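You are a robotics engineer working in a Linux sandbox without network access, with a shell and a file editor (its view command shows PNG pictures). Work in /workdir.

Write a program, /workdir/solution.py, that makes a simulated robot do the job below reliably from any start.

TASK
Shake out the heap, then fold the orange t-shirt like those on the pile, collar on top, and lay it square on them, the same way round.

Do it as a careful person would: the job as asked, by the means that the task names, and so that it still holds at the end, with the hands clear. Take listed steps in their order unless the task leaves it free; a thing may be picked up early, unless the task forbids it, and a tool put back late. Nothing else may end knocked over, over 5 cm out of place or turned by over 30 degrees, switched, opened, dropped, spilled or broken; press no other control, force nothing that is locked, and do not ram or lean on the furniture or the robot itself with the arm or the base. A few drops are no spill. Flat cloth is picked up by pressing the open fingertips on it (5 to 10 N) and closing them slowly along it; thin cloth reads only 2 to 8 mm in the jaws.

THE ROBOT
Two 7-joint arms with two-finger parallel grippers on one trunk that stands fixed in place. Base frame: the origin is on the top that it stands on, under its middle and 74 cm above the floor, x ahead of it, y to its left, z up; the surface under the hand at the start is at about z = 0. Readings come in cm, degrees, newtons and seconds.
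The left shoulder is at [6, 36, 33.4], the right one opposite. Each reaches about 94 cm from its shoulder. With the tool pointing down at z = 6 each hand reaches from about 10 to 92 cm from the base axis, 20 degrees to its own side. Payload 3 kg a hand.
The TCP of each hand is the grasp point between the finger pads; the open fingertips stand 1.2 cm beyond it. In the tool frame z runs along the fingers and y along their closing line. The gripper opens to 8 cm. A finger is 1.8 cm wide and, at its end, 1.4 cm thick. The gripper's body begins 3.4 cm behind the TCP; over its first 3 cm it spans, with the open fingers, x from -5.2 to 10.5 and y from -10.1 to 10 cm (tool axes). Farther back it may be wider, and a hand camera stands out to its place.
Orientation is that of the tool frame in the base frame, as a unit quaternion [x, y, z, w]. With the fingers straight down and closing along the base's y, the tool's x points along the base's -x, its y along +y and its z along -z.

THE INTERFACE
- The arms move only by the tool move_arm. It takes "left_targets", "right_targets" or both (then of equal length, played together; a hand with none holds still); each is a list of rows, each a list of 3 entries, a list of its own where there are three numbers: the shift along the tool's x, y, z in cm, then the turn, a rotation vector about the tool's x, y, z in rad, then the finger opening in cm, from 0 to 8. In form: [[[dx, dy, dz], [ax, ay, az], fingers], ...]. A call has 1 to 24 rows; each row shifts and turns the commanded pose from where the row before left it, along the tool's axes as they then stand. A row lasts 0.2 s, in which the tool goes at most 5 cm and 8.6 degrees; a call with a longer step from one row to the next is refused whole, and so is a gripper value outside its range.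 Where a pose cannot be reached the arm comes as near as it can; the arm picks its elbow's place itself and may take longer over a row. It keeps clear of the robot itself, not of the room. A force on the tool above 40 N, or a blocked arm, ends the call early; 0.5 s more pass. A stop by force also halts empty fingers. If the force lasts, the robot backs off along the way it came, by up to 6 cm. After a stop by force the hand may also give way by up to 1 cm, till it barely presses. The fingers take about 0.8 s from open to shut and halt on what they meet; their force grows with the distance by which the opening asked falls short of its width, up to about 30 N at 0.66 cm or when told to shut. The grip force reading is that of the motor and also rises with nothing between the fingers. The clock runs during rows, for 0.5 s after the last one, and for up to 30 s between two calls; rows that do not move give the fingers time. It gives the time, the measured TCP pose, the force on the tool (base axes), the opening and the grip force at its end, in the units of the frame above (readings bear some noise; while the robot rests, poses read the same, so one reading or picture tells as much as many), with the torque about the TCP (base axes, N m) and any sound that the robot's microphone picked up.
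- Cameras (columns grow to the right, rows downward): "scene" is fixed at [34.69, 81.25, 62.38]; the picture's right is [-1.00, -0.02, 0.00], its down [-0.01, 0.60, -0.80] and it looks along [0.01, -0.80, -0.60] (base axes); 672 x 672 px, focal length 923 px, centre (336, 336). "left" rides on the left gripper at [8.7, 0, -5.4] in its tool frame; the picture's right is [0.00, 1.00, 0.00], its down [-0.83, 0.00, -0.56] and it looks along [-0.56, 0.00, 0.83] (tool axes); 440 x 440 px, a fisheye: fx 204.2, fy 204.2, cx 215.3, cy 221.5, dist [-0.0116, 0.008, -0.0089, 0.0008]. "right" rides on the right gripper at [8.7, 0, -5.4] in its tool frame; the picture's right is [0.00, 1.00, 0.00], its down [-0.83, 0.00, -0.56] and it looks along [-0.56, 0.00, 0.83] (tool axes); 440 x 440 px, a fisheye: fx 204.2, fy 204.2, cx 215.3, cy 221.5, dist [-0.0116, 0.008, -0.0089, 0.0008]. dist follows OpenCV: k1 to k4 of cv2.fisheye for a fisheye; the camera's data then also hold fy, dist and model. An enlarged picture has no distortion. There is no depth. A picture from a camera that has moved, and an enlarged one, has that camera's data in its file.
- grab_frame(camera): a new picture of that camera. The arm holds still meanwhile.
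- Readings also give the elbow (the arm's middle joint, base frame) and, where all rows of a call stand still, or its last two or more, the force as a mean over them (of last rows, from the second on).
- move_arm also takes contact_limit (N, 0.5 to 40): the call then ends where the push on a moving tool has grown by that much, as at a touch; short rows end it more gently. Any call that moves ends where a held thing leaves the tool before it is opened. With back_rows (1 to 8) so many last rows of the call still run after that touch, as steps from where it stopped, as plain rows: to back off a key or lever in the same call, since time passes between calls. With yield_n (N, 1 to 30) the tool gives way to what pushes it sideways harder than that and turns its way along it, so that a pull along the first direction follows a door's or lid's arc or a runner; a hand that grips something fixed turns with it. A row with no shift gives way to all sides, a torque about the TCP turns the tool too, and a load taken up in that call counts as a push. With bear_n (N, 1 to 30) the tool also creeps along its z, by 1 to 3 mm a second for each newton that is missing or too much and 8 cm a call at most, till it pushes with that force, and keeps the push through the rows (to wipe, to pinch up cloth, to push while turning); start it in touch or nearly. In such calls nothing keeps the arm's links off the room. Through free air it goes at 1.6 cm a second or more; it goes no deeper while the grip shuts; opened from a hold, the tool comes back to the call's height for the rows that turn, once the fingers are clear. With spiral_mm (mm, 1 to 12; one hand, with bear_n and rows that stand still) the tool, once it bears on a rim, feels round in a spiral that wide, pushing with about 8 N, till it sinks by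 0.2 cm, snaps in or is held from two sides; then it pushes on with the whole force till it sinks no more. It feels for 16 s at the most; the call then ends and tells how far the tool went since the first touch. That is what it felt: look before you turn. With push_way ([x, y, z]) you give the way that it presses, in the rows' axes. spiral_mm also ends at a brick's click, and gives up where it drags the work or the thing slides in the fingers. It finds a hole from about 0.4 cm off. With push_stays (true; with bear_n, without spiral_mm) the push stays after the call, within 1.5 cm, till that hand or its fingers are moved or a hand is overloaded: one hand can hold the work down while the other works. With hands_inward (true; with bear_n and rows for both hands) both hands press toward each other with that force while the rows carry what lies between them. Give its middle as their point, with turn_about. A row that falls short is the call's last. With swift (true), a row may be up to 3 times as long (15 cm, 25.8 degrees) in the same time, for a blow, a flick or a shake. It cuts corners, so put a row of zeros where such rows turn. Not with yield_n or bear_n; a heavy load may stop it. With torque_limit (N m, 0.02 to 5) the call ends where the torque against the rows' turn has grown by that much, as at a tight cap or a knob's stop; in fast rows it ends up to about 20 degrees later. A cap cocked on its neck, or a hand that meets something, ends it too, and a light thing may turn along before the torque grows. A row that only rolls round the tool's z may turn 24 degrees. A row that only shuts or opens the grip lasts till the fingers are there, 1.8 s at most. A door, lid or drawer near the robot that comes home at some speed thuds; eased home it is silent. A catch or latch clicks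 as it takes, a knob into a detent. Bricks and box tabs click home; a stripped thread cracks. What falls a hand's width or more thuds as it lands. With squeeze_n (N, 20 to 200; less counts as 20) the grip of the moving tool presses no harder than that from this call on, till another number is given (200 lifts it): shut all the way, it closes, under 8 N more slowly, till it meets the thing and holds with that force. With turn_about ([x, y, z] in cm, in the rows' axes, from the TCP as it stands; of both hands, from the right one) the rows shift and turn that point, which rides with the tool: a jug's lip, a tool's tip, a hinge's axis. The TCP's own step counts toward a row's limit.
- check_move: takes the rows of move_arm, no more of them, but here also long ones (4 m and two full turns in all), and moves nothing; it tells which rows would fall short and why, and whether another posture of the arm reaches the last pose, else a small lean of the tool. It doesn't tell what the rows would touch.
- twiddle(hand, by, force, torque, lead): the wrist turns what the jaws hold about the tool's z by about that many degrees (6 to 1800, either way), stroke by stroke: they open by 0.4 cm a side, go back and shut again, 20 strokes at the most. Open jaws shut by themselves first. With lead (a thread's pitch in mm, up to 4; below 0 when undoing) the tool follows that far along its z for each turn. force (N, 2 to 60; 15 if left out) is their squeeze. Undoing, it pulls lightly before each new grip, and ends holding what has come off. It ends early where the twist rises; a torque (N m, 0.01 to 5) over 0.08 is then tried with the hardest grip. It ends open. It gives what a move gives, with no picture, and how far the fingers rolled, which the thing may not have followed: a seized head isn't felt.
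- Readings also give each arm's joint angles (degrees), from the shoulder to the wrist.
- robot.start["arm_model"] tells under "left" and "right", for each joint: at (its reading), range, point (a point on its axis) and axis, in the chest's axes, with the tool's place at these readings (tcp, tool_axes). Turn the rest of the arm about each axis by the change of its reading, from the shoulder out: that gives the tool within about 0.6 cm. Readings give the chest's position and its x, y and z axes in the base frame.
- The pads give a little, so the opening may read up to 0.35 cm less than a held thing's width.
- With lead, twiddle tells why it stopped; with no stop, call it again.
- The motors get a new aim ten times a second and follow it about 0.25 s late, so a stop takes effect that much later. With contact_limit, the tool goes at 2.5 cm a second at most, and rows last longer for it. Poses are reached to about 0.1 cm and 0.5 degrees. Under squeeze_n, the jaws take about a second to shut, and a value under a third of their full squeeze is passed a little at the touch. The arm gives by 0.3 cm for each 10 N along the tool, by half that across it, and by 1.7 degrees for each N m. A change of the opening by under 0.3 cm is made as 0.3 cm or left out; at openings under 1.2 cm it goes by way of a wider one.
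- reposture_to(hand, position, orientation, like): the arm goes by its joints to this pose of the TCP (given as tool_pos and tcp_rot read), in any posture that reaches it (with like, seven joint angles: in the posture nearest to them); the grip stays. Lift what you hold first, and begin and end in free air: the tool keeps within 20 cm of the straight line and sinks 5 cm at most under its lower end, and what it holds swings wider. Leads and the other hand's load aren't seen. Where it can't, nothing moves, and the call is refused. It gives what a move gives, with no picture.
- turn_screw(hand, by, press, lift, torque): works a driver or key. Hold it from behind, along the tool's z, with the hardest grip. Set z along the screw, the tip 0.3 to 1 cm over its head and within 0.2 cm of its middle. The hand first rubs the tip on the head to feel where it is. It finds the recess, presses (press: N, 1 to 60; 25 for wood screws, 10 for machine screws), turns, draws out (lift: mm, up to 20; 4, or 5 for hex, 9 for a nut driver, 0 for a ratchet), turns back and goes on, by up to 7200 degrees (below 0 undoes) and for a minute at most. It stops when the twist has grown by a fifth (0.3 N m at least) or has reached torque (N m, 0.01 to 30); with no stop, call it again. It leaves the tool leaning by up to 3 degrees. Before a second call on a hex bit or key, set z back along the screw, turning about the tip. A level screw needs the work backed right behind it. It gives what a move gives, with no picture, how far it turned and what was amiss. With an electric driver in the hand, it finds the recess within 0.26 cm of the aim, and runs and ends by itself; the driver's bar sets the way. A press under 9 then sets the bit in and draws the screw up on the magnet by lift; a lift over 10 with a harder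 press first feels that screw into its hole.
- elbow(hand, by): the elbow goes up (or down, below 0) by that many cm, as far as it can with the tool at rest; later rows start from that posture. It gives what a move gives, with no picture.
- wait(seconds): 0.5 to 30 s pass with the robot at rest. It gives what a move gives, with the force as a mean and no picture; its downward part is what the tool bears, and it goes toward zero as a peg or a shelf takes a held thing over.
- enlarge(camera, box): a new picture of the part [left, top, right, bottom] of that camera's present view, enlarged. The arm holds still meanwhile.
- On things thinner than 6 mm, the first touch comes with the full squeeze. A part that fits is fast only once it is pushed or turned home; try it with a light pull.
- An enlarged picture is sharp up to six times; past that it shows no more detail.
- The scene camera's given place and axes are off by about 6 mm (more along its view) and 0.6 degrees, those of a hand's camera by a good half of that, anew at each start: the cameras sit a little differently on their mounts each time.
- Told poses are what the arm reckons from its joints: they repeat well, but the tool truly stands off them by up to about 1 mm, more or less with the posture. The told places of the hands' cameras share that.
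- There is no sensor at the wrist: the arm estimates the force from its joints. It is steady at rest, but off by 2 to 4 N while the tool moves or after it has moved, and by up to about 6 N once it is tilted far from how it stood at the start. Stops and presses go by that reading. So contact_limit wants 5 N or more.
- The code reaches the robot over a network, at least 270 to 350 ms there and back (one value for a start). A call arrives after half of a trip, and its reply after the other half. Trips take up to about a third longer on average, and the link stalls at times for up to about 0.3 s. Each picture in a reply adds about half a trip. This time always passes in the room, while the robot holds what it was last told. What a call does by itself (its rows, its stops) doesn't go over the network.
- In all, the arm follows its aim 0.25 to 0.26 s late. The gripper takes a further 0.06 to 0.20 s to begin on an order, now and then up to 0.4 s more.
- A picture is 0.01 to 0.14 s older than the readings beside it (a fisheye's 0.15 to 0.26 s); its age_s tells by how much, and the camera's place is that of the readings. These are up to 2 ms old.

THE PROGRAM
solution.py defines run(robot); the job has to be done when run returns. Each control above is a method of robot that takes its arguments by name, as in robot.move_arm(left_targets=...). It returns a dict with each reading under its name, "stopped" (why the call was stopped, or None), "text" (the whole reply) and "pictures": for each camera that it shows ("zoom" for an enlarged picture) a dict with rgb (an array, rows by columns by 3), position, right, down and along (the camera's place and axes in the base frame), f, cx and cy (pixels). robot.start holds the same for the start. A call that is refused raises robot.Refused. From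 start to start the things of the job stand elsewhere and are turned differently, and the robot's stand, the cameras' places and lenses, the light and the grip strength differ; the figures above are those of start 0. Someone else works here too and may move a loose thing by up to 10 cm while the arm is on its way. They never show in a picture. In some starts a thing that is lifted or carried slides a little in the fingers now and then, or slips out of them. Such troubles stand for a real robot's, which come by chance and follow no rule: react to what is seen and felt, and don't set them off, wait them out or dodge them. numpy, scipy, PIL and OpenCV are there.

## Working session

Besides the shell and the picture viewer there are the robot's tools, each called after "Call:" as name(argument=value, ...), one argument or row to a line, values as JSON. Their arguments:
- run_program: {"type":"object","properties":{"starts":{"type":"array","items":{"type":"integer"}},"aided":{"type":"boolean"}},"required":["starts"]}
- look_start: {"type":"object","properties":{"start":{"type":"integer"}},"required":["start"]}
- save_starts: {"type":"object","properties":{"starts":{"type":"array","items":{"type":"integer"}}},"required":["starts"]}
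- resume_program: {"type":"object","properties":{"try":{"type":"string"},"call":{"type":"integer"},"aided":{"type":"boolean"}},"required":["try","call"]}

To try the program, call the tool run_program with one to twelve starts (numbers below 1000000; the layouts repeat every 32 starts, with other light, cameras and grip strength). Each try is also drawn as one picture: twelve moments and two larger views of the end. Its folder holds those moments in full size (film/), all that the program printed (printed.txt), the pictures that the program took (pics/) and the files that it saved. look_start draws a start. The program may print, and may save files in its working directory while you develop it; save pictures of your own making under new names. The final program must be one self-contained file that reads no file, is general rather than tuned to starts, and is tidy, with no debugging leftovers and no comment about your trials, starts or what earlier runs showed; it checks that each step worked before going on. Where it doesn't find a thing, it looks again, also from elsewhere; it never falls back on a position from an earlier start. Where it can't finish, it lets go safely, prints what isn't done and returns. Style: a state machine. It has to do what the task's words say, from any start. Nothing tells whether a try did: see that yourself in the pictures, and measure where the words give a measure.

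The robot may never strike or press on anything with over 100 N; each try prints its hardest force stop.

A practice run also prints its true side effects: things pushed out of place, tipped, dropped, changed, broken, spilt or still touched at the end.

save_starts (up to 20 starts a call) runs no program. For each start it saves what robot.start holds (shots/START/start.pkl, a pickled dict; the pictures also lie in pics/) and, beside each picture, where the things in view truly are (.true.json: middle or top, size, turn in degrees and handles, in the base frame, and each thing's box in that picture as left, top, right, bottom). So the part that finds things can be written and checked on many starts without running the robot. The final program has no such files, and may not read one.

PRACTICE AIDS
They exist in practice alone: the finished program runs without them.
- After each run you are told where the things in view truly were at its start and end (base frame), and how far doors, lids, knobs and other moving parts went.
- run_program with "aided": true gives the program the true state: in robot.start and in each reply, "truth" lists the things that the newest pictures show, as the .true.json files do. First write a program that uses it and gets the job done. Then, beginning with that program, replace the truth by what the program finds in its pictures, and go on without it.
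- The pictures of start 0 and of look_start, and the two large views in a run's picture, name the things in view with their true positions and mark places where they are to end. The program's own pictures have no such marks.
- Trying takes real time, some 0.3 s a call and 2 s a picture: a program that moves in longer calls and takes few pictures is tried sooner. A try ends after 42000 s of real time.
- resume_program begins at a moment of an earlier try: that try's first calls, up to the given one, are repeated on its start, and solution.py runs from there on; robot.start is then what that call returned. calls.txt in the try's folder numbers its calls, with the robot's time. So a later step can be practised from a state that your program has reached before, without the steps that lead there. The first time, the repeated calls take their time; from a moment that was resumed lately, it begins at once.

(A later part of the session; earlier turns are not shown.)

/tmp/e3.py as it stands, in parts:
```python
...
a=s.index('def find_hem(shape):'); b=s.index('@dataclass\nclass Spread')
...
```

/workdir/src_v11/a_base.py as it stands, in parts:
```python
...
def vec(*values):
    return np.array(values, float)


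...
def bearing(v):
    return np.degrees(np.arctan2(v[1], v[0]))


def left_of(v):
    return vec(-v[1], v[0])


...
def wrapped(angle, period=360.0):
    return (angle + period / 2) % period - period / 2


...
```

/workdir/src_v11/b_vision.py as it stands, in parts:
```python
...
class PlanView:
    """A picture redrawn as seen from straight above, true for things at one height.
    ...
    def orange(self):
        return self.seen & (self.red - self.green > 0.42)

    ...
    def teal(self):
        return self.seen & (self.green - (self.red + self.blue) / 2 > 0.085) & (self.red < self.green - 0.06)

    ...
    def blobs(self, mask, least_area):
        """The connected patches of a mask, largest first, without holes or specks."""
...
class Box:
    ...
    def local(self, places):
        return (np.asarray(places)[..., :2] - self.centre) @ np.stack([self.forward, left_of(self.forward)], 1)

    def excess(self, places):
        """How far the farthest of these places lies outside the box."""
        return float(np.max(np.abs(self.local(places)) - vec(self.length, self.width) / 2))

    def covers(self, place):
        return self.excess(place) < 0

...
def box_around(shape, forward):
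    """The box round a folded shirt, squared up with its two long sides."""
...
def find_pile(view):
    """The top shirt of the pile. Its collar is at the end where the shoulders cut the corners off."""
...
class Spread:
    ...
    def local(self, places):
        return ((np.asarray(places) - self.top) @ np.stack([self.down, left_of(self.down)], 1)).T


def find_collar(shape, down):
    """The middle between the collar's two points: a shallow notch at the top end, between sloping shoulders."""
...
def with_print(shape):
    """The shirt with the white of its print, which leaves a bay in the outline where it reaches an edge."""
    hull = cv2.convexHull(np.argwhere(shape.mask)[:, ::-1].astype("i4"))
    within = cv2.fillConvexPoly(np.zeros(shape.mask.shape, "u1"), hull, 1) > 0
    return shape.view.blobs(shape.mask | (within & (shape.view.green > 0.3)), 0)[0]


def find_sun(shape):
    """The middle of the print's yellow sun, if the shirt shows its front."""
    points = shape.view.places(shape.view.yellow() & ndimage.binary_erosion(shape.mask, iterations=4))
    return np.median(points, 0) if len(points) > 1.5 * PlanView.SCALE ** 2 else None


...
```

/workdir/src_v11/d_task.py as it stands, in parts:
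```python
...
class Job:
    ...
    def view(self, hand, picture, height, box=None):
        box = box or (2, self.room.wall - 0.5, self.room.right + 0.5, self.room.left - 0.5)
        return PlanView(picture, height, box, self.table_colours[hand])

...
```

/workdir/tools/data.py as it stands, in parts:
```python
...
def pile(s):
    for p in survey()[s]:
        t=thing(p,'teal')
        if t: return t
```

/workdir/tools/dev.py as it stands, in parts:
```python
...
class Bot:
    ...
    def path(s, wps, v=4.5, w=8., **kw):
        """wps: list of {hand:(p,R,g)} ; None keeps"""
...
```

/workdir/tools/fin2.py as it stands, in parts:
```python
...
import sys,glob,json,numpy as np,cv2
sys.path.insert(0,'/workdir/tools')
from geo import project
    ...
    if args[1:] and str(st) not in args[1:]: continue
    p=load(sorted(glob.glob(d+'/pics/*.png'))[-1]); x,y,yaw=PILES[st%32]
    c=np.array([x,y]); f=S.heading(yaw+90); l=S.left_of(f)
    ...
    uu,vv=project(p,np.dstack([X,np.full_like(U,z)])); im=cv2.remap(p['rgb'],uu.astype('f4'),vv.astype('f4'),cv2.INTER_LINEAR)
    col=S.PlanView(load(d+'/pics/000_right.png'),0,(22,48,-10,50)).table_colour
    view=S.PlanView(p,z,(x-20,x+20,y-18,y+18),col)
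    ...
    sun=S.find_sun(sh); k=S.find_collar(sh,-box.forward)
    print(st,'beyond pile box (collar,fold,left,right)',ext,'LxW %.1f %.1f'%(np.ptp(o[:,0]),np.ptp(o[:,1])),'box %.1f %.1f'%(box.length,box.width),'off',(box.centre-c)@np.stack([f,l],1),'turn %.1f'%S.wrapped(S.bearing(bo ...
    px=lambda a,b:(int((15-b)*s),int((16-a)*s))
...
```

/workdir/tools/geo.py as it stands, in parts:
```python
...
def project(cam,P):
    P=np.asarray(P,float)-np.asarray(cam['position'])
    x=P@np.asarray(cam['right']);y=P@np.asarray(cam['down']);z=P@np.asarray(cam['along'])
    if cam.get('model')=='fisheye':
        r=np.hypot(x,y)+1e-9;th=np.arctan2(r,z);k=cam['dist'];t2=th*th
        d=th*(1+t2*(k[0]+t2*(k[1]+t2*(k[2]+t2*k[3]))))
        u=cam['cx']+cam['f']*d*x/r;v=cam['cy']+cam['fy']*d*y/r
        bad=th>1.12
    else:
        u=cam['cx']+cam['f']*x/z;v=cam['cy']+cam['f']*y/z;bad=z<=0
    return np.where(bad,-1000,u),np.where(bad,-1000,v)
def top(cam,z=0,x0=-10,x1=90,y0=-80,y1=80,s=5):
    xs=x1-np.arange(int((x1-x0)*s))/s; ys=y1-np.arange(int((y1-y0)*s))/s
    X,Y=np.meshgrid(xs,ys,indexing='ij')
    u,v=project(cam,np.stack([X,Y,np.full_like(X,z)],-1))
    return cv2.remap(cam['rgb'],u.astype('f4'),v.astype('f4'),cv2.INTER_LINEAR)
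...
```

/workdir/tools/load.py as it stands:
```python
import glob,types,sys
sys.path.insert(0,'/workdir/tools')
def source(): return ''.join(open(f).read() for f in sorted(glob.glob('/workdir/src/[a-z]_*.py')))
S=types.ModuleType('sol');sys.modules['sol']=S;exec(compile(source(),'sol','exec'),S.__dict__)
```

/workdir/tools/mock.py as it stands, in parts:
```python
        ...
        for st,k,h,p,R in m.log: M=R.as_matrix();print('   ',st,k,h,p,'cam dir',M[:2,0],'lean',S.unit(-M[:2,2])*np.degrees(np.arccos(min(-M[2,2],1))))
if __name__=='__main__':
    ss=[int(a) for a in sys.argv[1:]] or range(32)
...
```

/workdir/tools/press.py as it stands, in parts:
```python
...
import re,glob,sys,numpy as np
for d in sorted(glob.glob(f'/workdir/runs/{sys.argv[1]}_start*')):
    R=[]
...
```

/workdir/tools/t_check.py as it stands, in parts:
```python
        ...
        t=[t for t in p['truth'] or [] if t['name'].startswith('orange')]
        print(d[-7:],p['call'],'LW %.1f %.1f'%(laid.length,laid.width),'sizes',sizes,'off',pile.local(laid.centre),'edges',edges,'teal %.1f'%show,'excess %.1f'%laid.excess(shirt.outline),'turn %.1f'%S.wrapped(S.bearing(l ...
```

Call:
run_program(
  starts=[568,569,570,571,572,573,574,575,576,577,578,579],
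  aided=false,
)

```text
start 568: the program ran to its end; ended at 786 s after 336 calls; force stops 1, the hardest at 51 N; side effects: none; picture: runs/033_start568/film.png
truly, at the start (base frame, cm): orange t-shirt middle [54.5, 30.2, 3.2], its own corners (two of the hem, then the upper outer ends) [[46.1, 27.6, 0.2], [53.2, 30.4, 0.1], [60.2, 20.8, 0.1], [47.8, 36.8, 0.1]], the middle of its top edge [63.6, 28.4, 0.2], 20% lying open
truly, at the end (base frame, cm): orange t-shirt middle [38.0, -36.8, 5.7], its own corners (two of the hem, then the upper outer ends) [[49.5, -38.8, 4.6], [43.1, -44.5, 5.4], [38.8, -43.6, 5.8], [42.0, -33.1, 5.1]], the middle of its top edge [47.4, -41.7, 4.7], 26% lying open; folded teal t-shirt middle [39.1, -37.8, 3.1], turned -122.0 degrees; folded white t-shirt middle [39.0, -37.0, 1.0], turned -125.0 degrees; yellow peg middle [40.5, -60.5, 0.8], turned -10.0 degrees; flowerpot middle [53.0, -64.5, 4.5], turned -180.0 degrees
shake_open: stopped in row 5 (left hand): the force on the tool passed its limit at 51 N (the readings are from after the stop); the commanded pose is now the measured one
The shirt lies folded on the pile.

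start 569: the program ran to its end; ended at 275 s after 124 calls; force stops 0; side effects: none; picture: runs/033_start569/film.png
truly, at the start (base frame, cm): orange t-shirt middle [43.6, 36.1, 3.2], its own corners (two of the hem, then the upper outer ends) [[35.2, 33.7, 0.2], [42.4, 36.3, 0.1], [49.1, 26.6, 0.1], [37.1, 42.8, 0.1]], the middle of its top edge [52.7, 34.1, 0.2], 21% lying open
truly, at the end (base frame, cm): orange t-shirt middle [34.4, -37.3, 5.7], its own corners (two of the hem, then the upper outer ends) [[43.3, -31.5, 5.0], [42.6, -38.2, 5.8], [35.7, -41.4, 5.7], [34.3, -30.5, 5.0]], the middle of its top edge [44.2, -31.9, 4.7], 25% lying open; folded teal t-shirt middle [35.7, -36.9, 3.1], turned -70.0 degrees; folded white t-shirt middle [35.5, -36.5, 1.0], turned -73.0 degrees; flowerpot middle [43.0, -64.5, 4.5], turned -180.0 degrees; yellow peg middle [30.5, -60.5, 0.8], turned -10.0 degrees
The shirt lies folded on the pile.

start 570: the program ran to its end; ended at 281 s after 127 calls; force stops 0; side effects: none; picture: runs/033_start570/film.png
truly, at the start (base frame, cm): orange t-shirt middle [44.7, 33.3, 3.2], its own corners (two of the hem, then the upper outer ends) [[36.1, 31.6, 0.2], [43.5, 33.6, 0.1], [49.4, 23.4, 0.1], [38.8, 40.5, 0.1]], the middle of its top edge [53.6, 30.6, 0.2], 21% lying open
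truly, at the end (base frame, cm): orange t-shirt middle [33.6, -42.2, 6.0], its own corners (two of the hem, then the upper outer ends) [[42.1, -41.4, 7.3], [39.7, -48.2, 4.8], [32.2, -46.0, 6.9], [37.1, -39.5, 5.5]], the middle of its top edge [43.5, -44.6, 4.9], 23% lying open; folded teal t-shirt middle [34.7, -42.3, 3.1], turned -109.0 degrees; folded white t-shirt middle [34.5, -41.7, 1.0], turned -112.0 degrees; flowerpot middle [43.0, -64.5, 4.5], turned -180.0 degrees; yellow peg middle [30.5, -60.5, 0.8], turned -10.0 degrees
The shirt lies folded on the pile.

start 571: the program ran to its end; ended at 337 s after 137 calls; force stops 0; side effects: none; picture: runs/033_start571/film.png
truly, at the start (base frame, cm): orange t-shirt middle [55.8, 32.3, 3.2], its own corners (two of the hem, then the upper outer ends) [[47.6, 29.5, 0.2], [54.6, 32.4, 0.1], [61.7, 23.0, 0.1], [49.1, 38.8, 0.1]], the middle of its top edge [65.0, 30.6, 0.2], 21% lying open
truly, at the end (base frame, cm): orange t-shirt middle [37.1, -47.1, 5.7], its own corners (two of the hem, then the upper outer ends) [[47.0, -42.3, 4.9], [43.9, -50.5, 5.6], [39.8, -51.6, 5.4], [40.7, -41.5, 5.4]], the middle of its top edge [48.6, -46.4, 4.3], 26% lying open; folded teal t-shirt middle [38.0, -46.7, 3.1], turned -87.0 degrees; folded white t-shirt middle [38.0, -46.2, 1.0], turned -90.0 degrees; yellow peg middle [40.5, -60.5, 0.8], turned -10.0 degrees; flowerpot middle [53.0, -64.5, 4.5], turned 180.0 degrees; pink peg middle [41.0, -67.5, 0.8], turned 10.0 degrees
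The shirt lies folded on the pile.

start 572: the program ran to its end; ended at 279 s after 120 calls; force stops 0; side effects: none; picture: runs/033_start572/film.png
truly, at the start (base frame, cm): orange t-shirt middle [46.3, 33.6, 3.2], its own corners (two of the hem, then the upper outer ends) [[38.2, 30.3, 0.2], [45.0, 33.6, 0.1], [52.8, 24.7, 0.1], [39.1, 39.6, 0.1]], the middle of its top edge [55.5, 32.6, 0.2], 20% lying open
truly, at the end (base frame, cm): orange t-shirt middle [45.9, -35.1, 5.7], its own corners (two of the hem, then the upper outer ends) [[56.3, -35.6, 4.7], [54.5, -41.1, 4.6], [45.4, -41.3, 5.1], [48.3, -30.9, 5.7]], the middle of its top edge [56.0, -38.5, 4.5], 24% lying open; folded teal t-shirt middle [47.0, -35.8, 3.1], turned -108.0 degrees; folded white t-shirt middle [46.8, -35.3, 1.0], turned -110.0 degrees; flowerpot middle [53.0, -64.5, 4.5], turned 180.0 degrees
The shirt lies folded on the pile.

start 573: the program ran to its end; ended at 512 s after 212 calls; force stops 0; side effects: none; picture: runs/033_start573/film.png
truly, at the start (base frame, cm): orange t-shirt middle [28.1, 33.0, 3.2], its own corners (two of the hem, then the upper outer ends) [[19.4, 32.9, 0.2], [27.0, 33.5, 0.1], [30.9, 22.4, 0.1], [23.7, 41.3, 0.1]], the middle of its top edge [36.4, 28.7, 0.2], 21% lying open
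truly, at the end (base frame, cm): orange t-shirt middle [31.7, -42.0, 5.9], its own corners (two of the hem, then the upper outer ends) [[39.2, -40.5, 4.8], [38.3, -46.4, 4.9], [33.4, -49.5, 4.3], [34.6, -38.3, 6.1]], the middle of its top edge [44.4, -43.5, 4.3], 26% lying open; folded teal t-shirt middle [33.2, -42.5, 3.1], turned -99.0 degrees; folded white t-shirt middle [33.0, -42.7, 1.0], turned -102.0 degrees; flowerpot middle [28.0, -64.5, 4.5], turned 180.0 degrees
fold_side: a hand did not get to its place
fold_side: stopped in row 2 (right hand): the arm was blocked; the commanded pose is now the measured one
The shirt lies folded on the pile.

start 574: the program ran to its end; ended at 930 s after 380 calls; force stops 0; side effects: none; picture: runs/033_start574/film.png
truly, at the start (base frame, cm): orange t-shirt middle [35.7, 43.6, 3.2], its own corners (two of the hem, then the upper outer ends) [[27.0, 42.3, 0.2], [34.5, 43.9, 0.1], [39.8, 33.4, 0.1], [30.2, 51.2, 0.1]], the middle of its top edge [44.4, 40.3, 0.2], 20% lying open
truly, at the end (base frame, cm): orange t-shirt middle [24.4, 12.2, 1.2], its own corners (two of the hem, then the upper outer ends) [[22.9, -10.9, 0.2], [28.5, -4.0, 0.2], [26.8, 26.7, 0.3], [38.6, 14.8, 0.5]], the middle of its top edge [19.7, 28.3, 4.4], 48% lying open
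draw_in: the cloth slipped out of the fingers
spread_out: the hands have no room to take the shirt there
spread_out: the hands have no room to take the shirt there
spread_out: the hands have no room to take the shirt there
spread_out: the hands have no room to take the shirt there
spread_out: the hands have no room to take the shirt there
spread_out: the hands have no room to take the shirt there
spread_out: the hands have no room to take the shirt there
spread_out: the hands have no room to take the shirt there
spread_out: the hands have no room to take the shirt there
spread_out: the hands have no room to take the shirt there
spread_out: the hands have no room to take the shirt there
spread_out: the hands have no room to take the shirt there
spread_out: the hands have no room to take the shirt there
Not done: the shirt is not folded or laid on the pile.

start 575: the program ran to its end; ended at 303 s after 125 calls; force stops 0; side effects: none; picture: runs/033_start575/film.png
truly, at the start (base frame, cm): orange t-shirt middle [54.7, 30.2, 3.2], its own corners (two of the hem, then the upper outer ends) [[46.0, 30.5, 0.2], [53.6, 30.7, 0.1], [57.0, 19.5, 0.1], [50.6, 38.6, 0.1]], the middle of its top edge [62.7, 25.5, 0.2], 21% lying open
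truly, at the end (base frame, cm): orange t-shirt middle [41.3, -35.8, 5.7], its own corners (two of the hem, then the upper outer ends) [[47.9, -29.4, 4.6], [48.6, -36.7, 5.0], [46.8, -41.6, 6.4], [43.2, -30.7, 5.8]], the middle of its top edge [51.8, -30.8, 4.3], 27% lying open; folded teal t-shirt middle [41.6, -35.0, 3.1], turned -71.0 degrees; folded white t-shirt middle [41.4, -34.5, 1.0], turned -74.0 degrees
The shirt lies folded on the pile.

start 576: the program ran to its end; ended at 284 s after 129 calls; force stops 0; side effects: none; picture: runs/033_start576/film.png
truly, at the start (base frame, cm): orange t-shirt middle [42.1, 31.9, 3.2], its own corners (two of the hem, then the upper outer ends) [[34.2, 28.2, 0.2], [40.9, 31.9, 0.1], [49.0, 23.4, 0.1], [34.6, 37.6, 0.1]], the middle of its top edge [51.4, 31.3, 0.2], 21% lying open
truly, at the end (base frame, cm): orange t-shirt middle [34.0, -35.7, 5.7], its own corners (two of the hem, then the upper outer ends) [[42.7, -30.8, 4.6], [44.1, -39.2, 4.6], [34.1, -38.5, 6.5], [36.3, -29.4, 6.1]], the middle of its top edge [44.5, -32.9, 4.3], 25% lying open; folded teal t-shirt middle [34.3, -35.7, 3.1], turned -80.0 degrees; folded white t-shirt middle [34.2, -34.7, 1.0], turned -82.0 degrees; flowerpot middle [43.0, -64.5, 4.5], turned -180.0 degrees; yellow peg middle [30.5, -60.5, 0.8], turned -10.0 degrees
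The shirt lies folded on the pile.

start 577: the program ran to its end; ended at 285 s after 127 calls; force stops 0; side effects: none; picture: runs/033_start577/film.png
truly, at the start (base frame, cm): orange t-shirt middle [42.3, 29.1, 3.2], its own corners (two of the hem, then the upper outer ends) [[33.8, 27.2, 0.2], [41.1, 29.3, 0.1], [47.2, 19.2, 0.1], [36.2, 36.2, 0.1]], the middle of its top edge [51.2, 26.5, 0.2], 21% lying open
truly, at the end (base frame, cm): orange t-shirt middle [31.0, -38.0, 5.6], its own corners (two of the hem, then the upper outer ends) [[40.8, -35.6, 4.5], [40.3, -42.4, 5.2], [32.3, -37.7, 5.6], [34.2, -33.0, 5.5]], the middle of its top edge [42.0, -40.5, 4.3], 26% lying open; folded teal t-shirt middle [31.7, -38.0, 3.1], turned -92.0 degrees; folded white t-shirt middle [31.5, -37.9, 1.0], turned -95.0 degrees; flowerpot middle [43.0, -64.5, 4.5], turned 180.0 degrees; yellow peg middle [30.5, -60.5, 0.8], turned -10.0 degrees
The shirt lies folded on the pile.

start 578: the program ran to its end; ended at 333 s after 144 calls; force stops 0; side effects: none; picture: runs/033_start578/film.png
truly, at the start (base frame, cm): orange t-shirt middle [39.1, 34.7, 3.2], its own corners (two of the hem, then the upper outer ends) [[30.4, 36.1, 0.2], [38.0, 35.4, 0.1], [40.0, 23.8, 0.1], [36.1, 43.6, 0.1]], the middle of its top edge [46.4, 29.0, 0.2], 21% lying open
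truly, at the end (base frame, cm): orange t-shirt middle [38.1, -38.3, 5.7], its own corners (two of the hem, then the upper outer ends) [[45.8, -33.6, 4.7], [49.0, -38.1, 5.2], [43.8, -42.3, 6.2], [37.2, -32.0, 5.4]], the middle of its top edge [46.1, -32.4, 4.4], 25% lying open; folded teal t-shirt middle [39.4, -37.8, 3.1], turned -66.0 degrees; folded white t-shirt middle [39.1, -37.6, 1.0], turned -69.0 degrees; flowerpot middle [43.0, -64.5, 4.5], turned 180.0 degrees
The shirt lies folded on the pile.

start 579: the program ran to its end; ended at 866 s after 366 calls; force stops 0; side effects: none; picture: runs/033_start579/film.png
truly, at the start (base frame, cm): orange t-shirt middle [50.8, 26.2, 3.2], its own corners (two of the hem, then the upper outer ends) [[42.8, 22.7, 0.2], [49.6, 26.2, 0.1], [57.5, 17.5, 0.1], [43.5, 32.1, 0.1]], the middle of its top edge [60.1, 25.4, 0.2], 21% lying open
truly, at the end (base frame, cm): orange t-shirt middle [52.3, -36.6, 5.8], its own corners (two of the hem, then the upper outer ends) [[63.1, -35.0, 4.6], [58.8, -41.6, 5.0], [54.2, -38.7, 5.3], [57.5, -32.0, 6.0]], the middle of its top edge [63.3, -38.7, 4.3], 26% lying open; folded teal t-shirt middle [52.4, -36.4, 3.1], turned -102.0 degrees; folded white t-shirt middle [52.3, -36.3, 1.0], turned -105.0 degrees; flowerpot middle [53.0, -64.5, 4.5], turned -180.0 degrees
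stack: stopped in row 7 (right hand): the arm was blocked (forearm on the other arm); the commanded pose is now the measured one
The shirt lies folded on the pile.
```

```bash
cd /workdir
cat >> tools/piles.txt <<'EOF'
24 39.1 -37.8 -122
25 35.7 -36.9 -70
26 34.7 -42.3 -109
27 38.0 -46.7 -87
28 47.0 -35.8 -108
29 33.2 -42.5 -99
31 41.6 -35.0 -71
0 34.3 -35.7 -80
1 31.7 -38.0 -92
2 39.4 -37.8 -66
3 52.4 -36.4 -102
EOF
python3 tools/fin2.py 033 568 569 570 571 572 573 575 576 577 578 579
```

```text
568 beyond pile box (collar,fold,left,right) [-1.3 -0.3  0.1  0.4] LxW 21.3 19.4 box 21.0 18.0 off [-0.4 -0.2] turn 0.1 out 0.8 collar 1.0
569 beyond pile box (collar,fold,left,right) [-0.1 -0.8 -0.3  0.1] LxW 22.0 18.6 box 21.6 17.5 off [ 0.4 -0.2] turn 2.0 out 0.7 collar 1.4
570 beyond pile box (collar,fold,left,right) [-1.0 -0.4 -1.0 -0.6] LxW 21.5 17.3 box 21.2 16.2 off [-0.2  0.1] turn 1.2 out 0.7 collar 0.8
571 beyond pile box (collar,fold,left,right) [ 0.2 -0.2 -0.5  0.0] LxW 22.9 18.4 box 22.8 17.3 off [ 0.3 -0.5] turn 3.8 out 0.5 collar -0.4
572 beyond pile box (collar,fold,left,right) [-1.7  0.2  0.1 -1.1] LxW 21.4 17.9 box 21.5 16.7 off [-0.8  0.6] turn -1.3 out 0.8 collar 0.0
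573 beyond pile box (collar,fold,left,right) [ 0.7 -0.3 -0.8 -0.2] LxW 23.2 17.9 box 22.3 16.7 off [ 0.7 -0.1] turn 5.1 out 1.0 collar -0.4
575 beyond pile box (collar,fold,left,right) [ 0.2 -0.7 -0.7  0.3] LxW 22.4 18.6 box 22.2 17.4 off [ 0.4 -0.7] turn 3.6 out 0.5 collar False
576 beyond pile box (collar,fold,left,right) [-0.3 -1.3 -0.8  0.2] LxW 21.3 18.3 box 21.1 17.2 off [ 0.8 -0.3] turn -1.7 out 0.6 collar 1.1
577 beyond pile box (collar,fold,left,right) [ 0.6 -2.2 -0.7  0.8] LxW 21.3 19.1 box 20.5 17.5 off [ 1.3 -0.4] turn -6.5 out 1.1 collar -0.6
578 beyond pile box (collar,fold,left,right) [-1.3  0.1  0.5  0.1] LxW 21.8 19.5 box 21.1 17.7 off [-0.6  0.4] turn 3.9 out 0.6 collar False
579 beyond pile box (collar,fold,left,right) [ 0.4 -1.4 -0.7  0.2] LxW 21.9 18.5 box 21.5 17.5 off [ 1.2 -0.6] turn 1.5 out 0.5 collar False
```

View /workdir/viz/a.png

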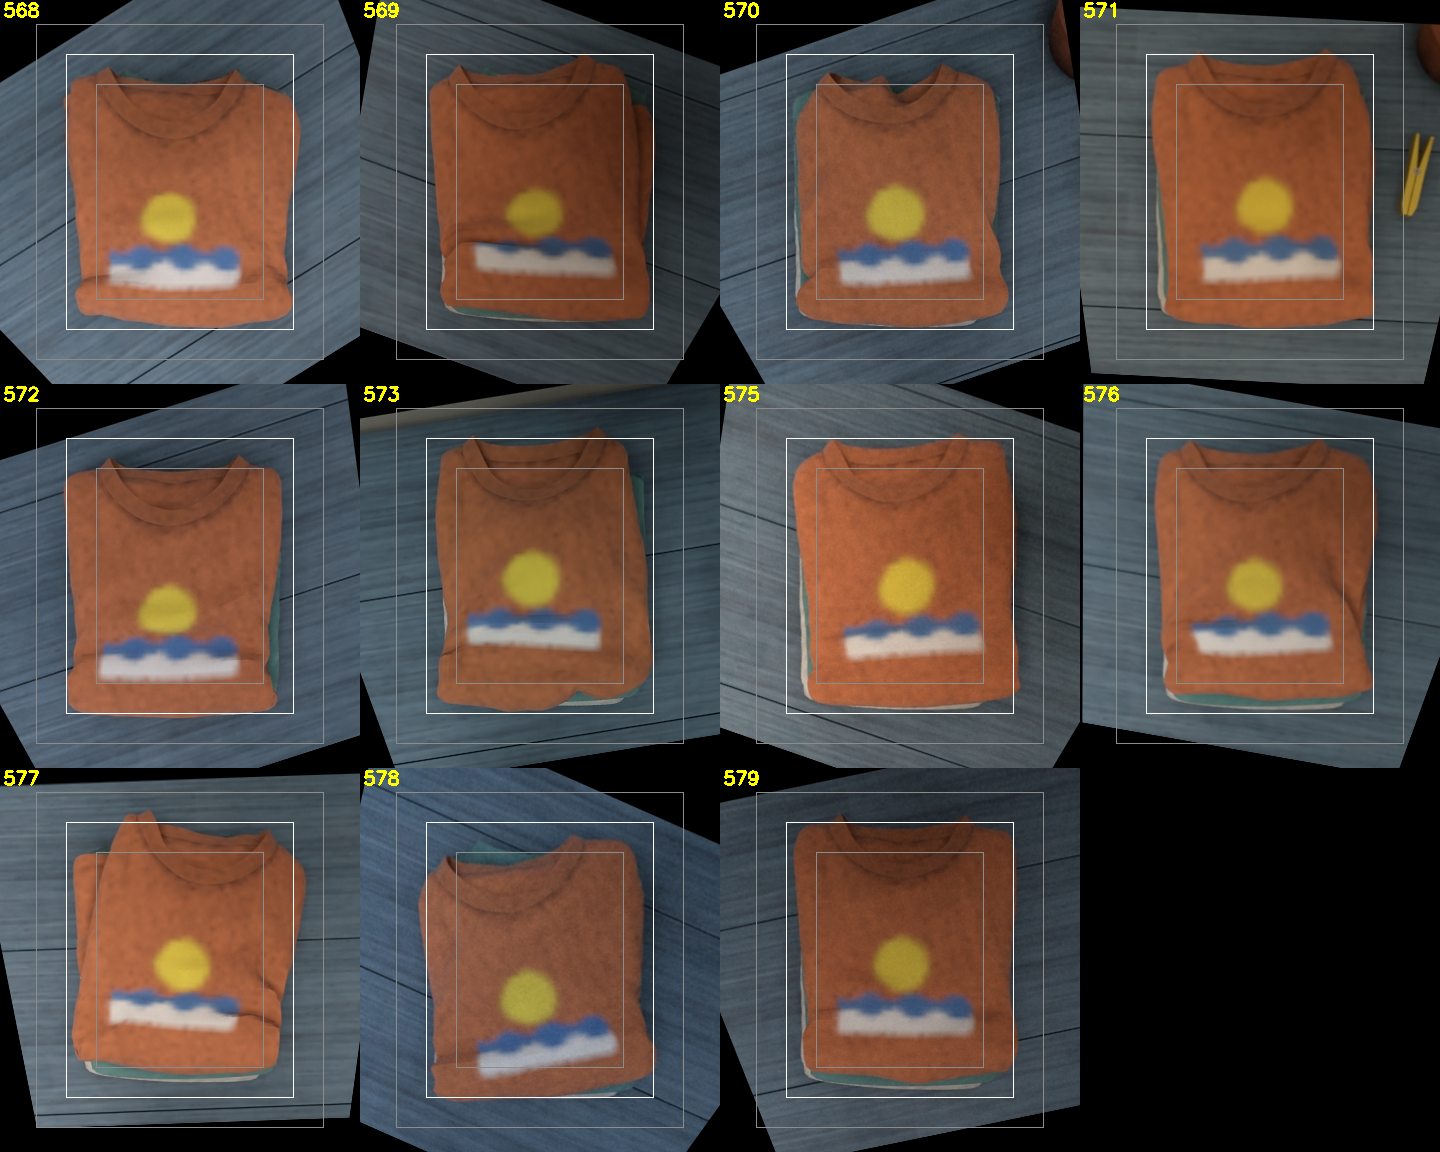

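```bash
cd /workdir && head -c 1500 runs/033_start574/calls.txt; echo; wc runs/033_start574/calls.txt; ls runs/033_start574/pics | grep png | tr '\n' ' '
```

```text
1 0.9 s move_arm
2 4.7 s move_arm
3 6.7 s reposture_to
4 8.9 s reposture_to
5 9.3 s grab_frame
6 9.8 s grab_frame
7 10.3 s grab_frame
8 12.8 s move_arm
9 14.6 s reposture_to
10 14.9 s grab_frame
11 15.5 s enlarge
12 19.7 s move_arm
13 21.7 s move_arm
14 23.9 s move_arm
15 26.6 s move_arm
16 27.6 s move_arm
17 31.8 s move_arm
18 34.3 s move_arm
19 38.8 s move_arm
20 41.1 s move_arm
21 42.3 s move_arm
22 44.4 s reposture_to
23 48.2 s move_arm
24 48.6 s grab_frame
25 49.2 s enlarge
26 56.1 s move_arm
27 58.4 s reposture_to
28 59.9 s reposture_to
29 61.8 s move_arm
30 64.1 s move_arm
31 67.3 s move_arm
32 69.1 s move_arm
33 72.3 s move_arm
34 74.8 s move_arm
35 79.8 s move_arm
36 82.4 s move_arm
37 83.7 s move_arm
38 88.2 s move_arm
39 90.1 s reposture_to
40 90.5 s grab_frame
41 91.1 s enlarge
42 98.6 s move_arm
43 100.5 s reposture_to
44 101.9 s reposture_to
45 103.1 s move_arm
46 105.0 s move_arm
47 107.3 s move_arm
48 110.4 s move_arm
49 111.4 s move_arm
50 115.0 s move_arm
51 116.7 s reposture_to
52 119.2 s move_arm
53 123.8 s move_arm
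54 126.5 s move_arm
55 127.8 s move_arm
56 132.2 s move_arm
57 133.8 s reposture_to
58 134.2 s grab_frame
59 134.7 s enlarge
60 142.3 s move_arm
61 144.3 s move_arm
62 146.3 s move_arm
63 148.6 s move_arm
64 151.0 s move_arm
65 152.2 s move_arm
66 155.8 s move_arm
67 158.3 s move_arm
68 162.1 s move_arm
69 163.3 s move_arm
70 164.6 s move_arm
71 167.5 s move_arm
72 169.8 s move_arm
73 171.0 s move_arm
74 177.0 s move_arm
75 179.5 s move_arm
76 
 380 1520 8106 runs/033_start574/calls.txt
000_left.png 000_right.png 000_scene.png 006_left.png 007_right.png 008_right.png 012_left.png 013_zoom.png 031_left.png 032_zoom.png 053_left.png 054_zoom.png 077_left.png 078_zoom.png 099_left.png 100_zoom.png 119_left.png 120_zoom.png 134_left.png 135_zoom.png 147_left.png 148_zoom.png 165_right.png 168_left.png 169_zoom.png 187_right.png 188_zoom.png 208_left.png 210_left.png 211_zoom.png 233_left.png 234_zoom.png 250_left.png 251_zoom.png 264_left.png 265_zoom.png 294_left.png 295_zoom.png 312_left.png 313_zoom.png 326_left.png 327_zoom.png 340_left.png 341_zoom.png 354_left.png 355_zoom.png 365_right.png 367_left.png 368_zoom.png 387_left.png 388_zoom.png 403_left.png 404_zoom.png 405_left.png 406_zoom.png 407_left.png 408_zoom.png 409_left.png 410_zoom.png 411_left.png 412_zoom.png 413_left.png 414_zoom.png 415_left.png 416_zoom.png 417_left.png 418_zoom.png 419_left.png 420_zoom.png 421_left.png 422_zoom.png 423_left.png 424_zoom.png 425_left.png 426_zoom.png 428_left.png 429_zoom.png 
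```

View /workdir/runs/033_start574/film.png

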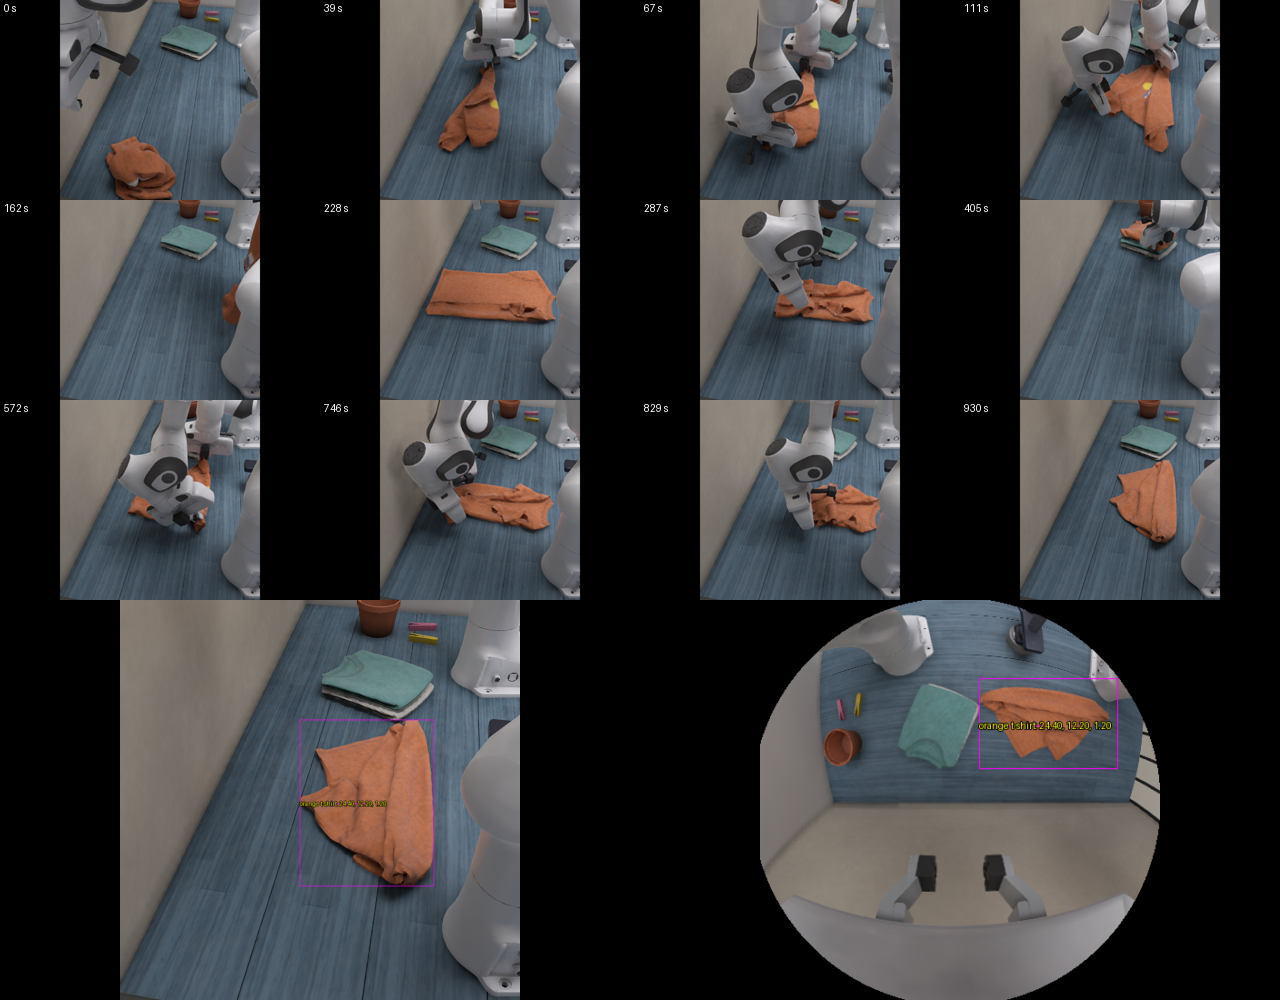

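```bash
cd /workdir && cat > tools/seq.py <<'EOF'
# seq.py RUNDIR [from to] s= per= : every zoom picture of a final-build try, from above
import sys,glob,json,numpy as np,cv2
sys.path.insert(0,'/workdir/tools')
from geo import top
opt=dict(a.split('=') for a in sys.argv[1:] if '=' in a); s=float(opt.get('s',5)); per=int(opt.get('per',5))
args=[a for a in sys.argv[1:] if '=' not in a]
def load(f):
    p={k:(np.array(v) if isinstance(v,list) and k!='dist' else v) for k,v in json.load(open(f[:-3]+'json')).items()}
    p['rgb']=cv2.imread(f)[...,::-1].copy(); return p
if __name__=='__main__':
    ims=[]; lo,hi=(int(args[1]),int(args[2])) if args[1:] else (0,999)
    for f in sorted(glob.glob(f'/workdir/runs/{args[0]}/pics/*_zoom.png')):
        n=int(f.split('/')[-1][:3])
        if not lo<=n<=hi: continue
        p=load(f); ray=p['along']+p['right']*(p['rgb'].shape[1]/2-p['cx'])/p['f']+p['down']*(p['rgb'].shape[0]/2-p['cy'])/p['f']
        c=p['position']+ray*(1-p['position'][2])/ray[2]; h=float(opt.get('h',28))
        im=top(p,1.0,c[0]-h,c[0]+h,c[1]-h,c[1]+h,s)[:int(2*h*s)-1,:int(2*h*s)-1].copy()
        cv2.putText(im,f'{n} ({c[0]:.0f},{c[1]:.0f})',(3,16),0,.55,(255,255,0),2); ims.append(im)
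    while len(ims)>per and len(ims)%per: ims.append(0*ims[0])
    out=np.vstack([np.hstack(ims[i:i+per]) for i in range(0,len(ims),per)])
    cv2.imwrite('/workdir/viz/a.png',out[...,::-1]);print(out.shape)
EOF
python3 tools/seq.py 033_start574 0 404 s=5.2 per=5
```

```text
(1450, 1450, 3)
```

View /workdir/viz/a.png

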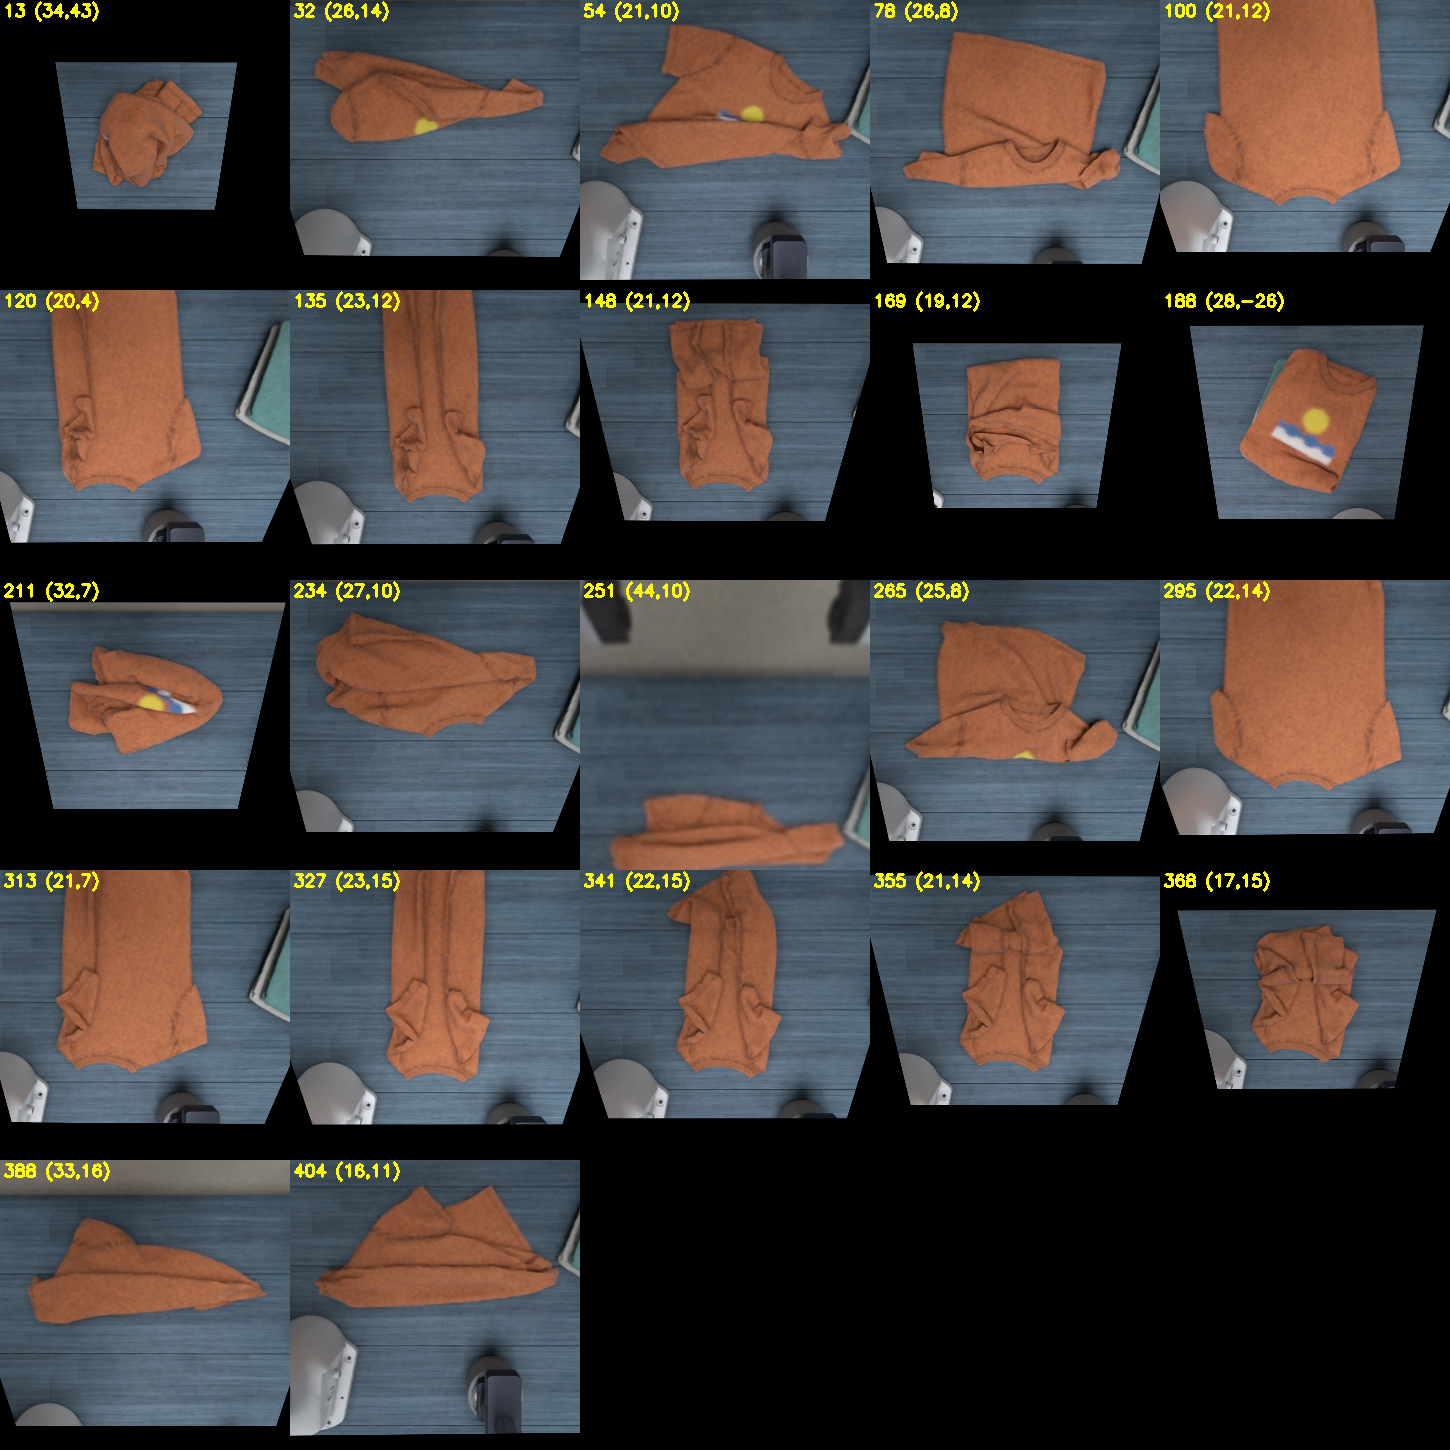

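```bash
cd /workdir && cat >> tools/piles.txt <<'EOF'
EOF
cat > tools/chk2.py <<'EOF'
# chk2.py RUN [starts]: the check's measures for every look at the pile in final-build tries
import sys,glob,numpy as np,cv2
sys.path.insert(0,'/workdir/tools')
from seq import load
from geo import project
from load import S
np.set_printoptions(precision=1,suppress=True,linewidth=200,sign=' ',floatmode='fixed')
ims=[];s=11
for d in sorted(glob.glob(f'/workdir/runs/{sys.argv[1]}_start*')):
    if sys.argv[2:] and d.split('start')[1] not in sys.argv[2:]: continue
    col=S.PlanView(load(d+'/pics/000_right.png'),0,(22,48,-10,50)).table_colour; pile=None; box=(2,75,-70,10)
    F=sorted(glob.glob(d+'/pics/*.png'))
    for k,f in enumerate(F):
        n=int(f.split('/')[-1][:3])
        if n<8: continue
        p=load(f)
        if 'right' in f[-9:]:
            q=S.find_pile(S.PlanView(p,4.0,box,col)); pile=q or pile
        if 'zoom' in f and 'right' in F[k-1][-9:] and pile:
            v=S.PlanView(p,5.2,box,col); sh=[b for b in v.blobs(v.orange(),220) if pile.covers(b.centre)]
            if not sh: continue
            shirt=S.with_print(sh[0]); laid=S.box_around(shirt,pile.forward)
            sizes=S.vec(laid.length-pile.length,laid.width-pile.width)-S.PILE_RIM; edges=np.abs(pile.local(laid.centre))+np.abs(sizes)/2
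            show=max((laid.excess(q.outline) for q in shirt.view.blobs(shirt.view.teal(),10)),default=0); sun=S.find_sun(shirt); c=S.find_collar(shirt,-laid.forward)
            print(d[-3:],n,'LW %.1f %.1f'%(laid.length,laid.width),'sizes',sizes,'off',pile.local(laid.centre),'edges',edges,'teal %.1f'%show,'excess %.1f'%laid.excess(shirt.outline),'turn %.1f'%S.wrapped(S.bearing(laid.forward)-S.bearing(pile.forward)),'sun',sun is not None and laid.local(sun)-[laid.length/2-S.SUN_DOWN,0],'collar',c is not None and round(laid.local(c)[1],1))
            u=16-np.arange(int(32*s))/s; w=15-np.arange(int(30*s))/s; U,V=np.meshgrid(u,w,indexing='ij')
            X=pile.centre+U[...,None]*pile.forward+V[...,None]*S.left_of(pile.forward)
            uu,vv=project(p,np.dstack([X,np.full_like(U,5.4)])); im=cv2.remap(p['rgb'],uu.astype('f4'),vv.astype('f4'),cv2.INTER_LINEAR)
            px=lambda a,b:(int((15-b)*s),int((16-a)*s))
            for g,cc in((0,(255,255,255)),(2.5,(140,140,140)),(-2.5,(140,140,140))):
                cv2.rectangle(im,px(11+g,9+g),px(-11-g,-9-g),cc,1)
            cv2.putText(im,f'{d[-3:]}@{n}',(3,16),0,.6,(255,255,0),2); ims.append(im)
per=4
while len(ims)>per and len(ims)%per: ims.append(0*ims[0])
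cv2.imwrite('/workdir/viz/a.png',np.vstack([np.hstack(ims[i:i+per]) for i in range(0,len(ims),per)])[...,::-1])
EOF
python3 tools/chk2.py 033 568 573 574 577 578 579
```

```text
568 386 LW 21.0 18.1 sizes [-0.7  0.2] off [-0.3  0.3] edges [ 0.7  0.4] teal 0.0 excess 0.8 turn -2.0 sun [ 1.0  1.2] collar 1.0
573 253 LW 22.4 16.8 sizes [ 1.0 -0.7] off [ 0.8  0.4] edges [ 1.3  0.7] teal 0.0 excess 1.0 turn 3.4 sun [ 1.3  0.9] collar -0.3
574 188 LW 22.6 17.2 sizes [ 0.8 -0.7] off [ 0.3 -0.8] edges [ 0.7  1.2] teal 0.0 excess 0.5 turn -5.3 sun [ 2.2 -0.7] collar False
577 159 LW 20.7 17.6 sizes [-0.8  0.2] off [ 1.0 -0.2] edges [ 1.4  0.3] teal 0.0 excess 1.0 turn -7.8 sun [ 1.2  0.1] collar -0.7
578 179 LW 21.2 17.8 sizes [-1.2 -0.6] off [-0.0  0.5] edges [ 0.6  0.8] teal 0.0 excess 0.6 turn 2.5 sun [ 0.2  0.7] collar False
579 194 LW 20.1 18.7 sizes [-1.6  1.1] off [ 0.1 -1.1] edges [ 0.9  1.6] teal 0.0 excess 1.9 turn -8.5 sun [ 0.9 -0.4] collar False
579 418 LW 21.7 17.6 sizes [-0.2 -0.1] off [ 1.1 -0.2] edges [ 1.2  0.3] teal 0.0 excess 0.5 turn 0.8 sun [ 0.9  0.4] collar False
```

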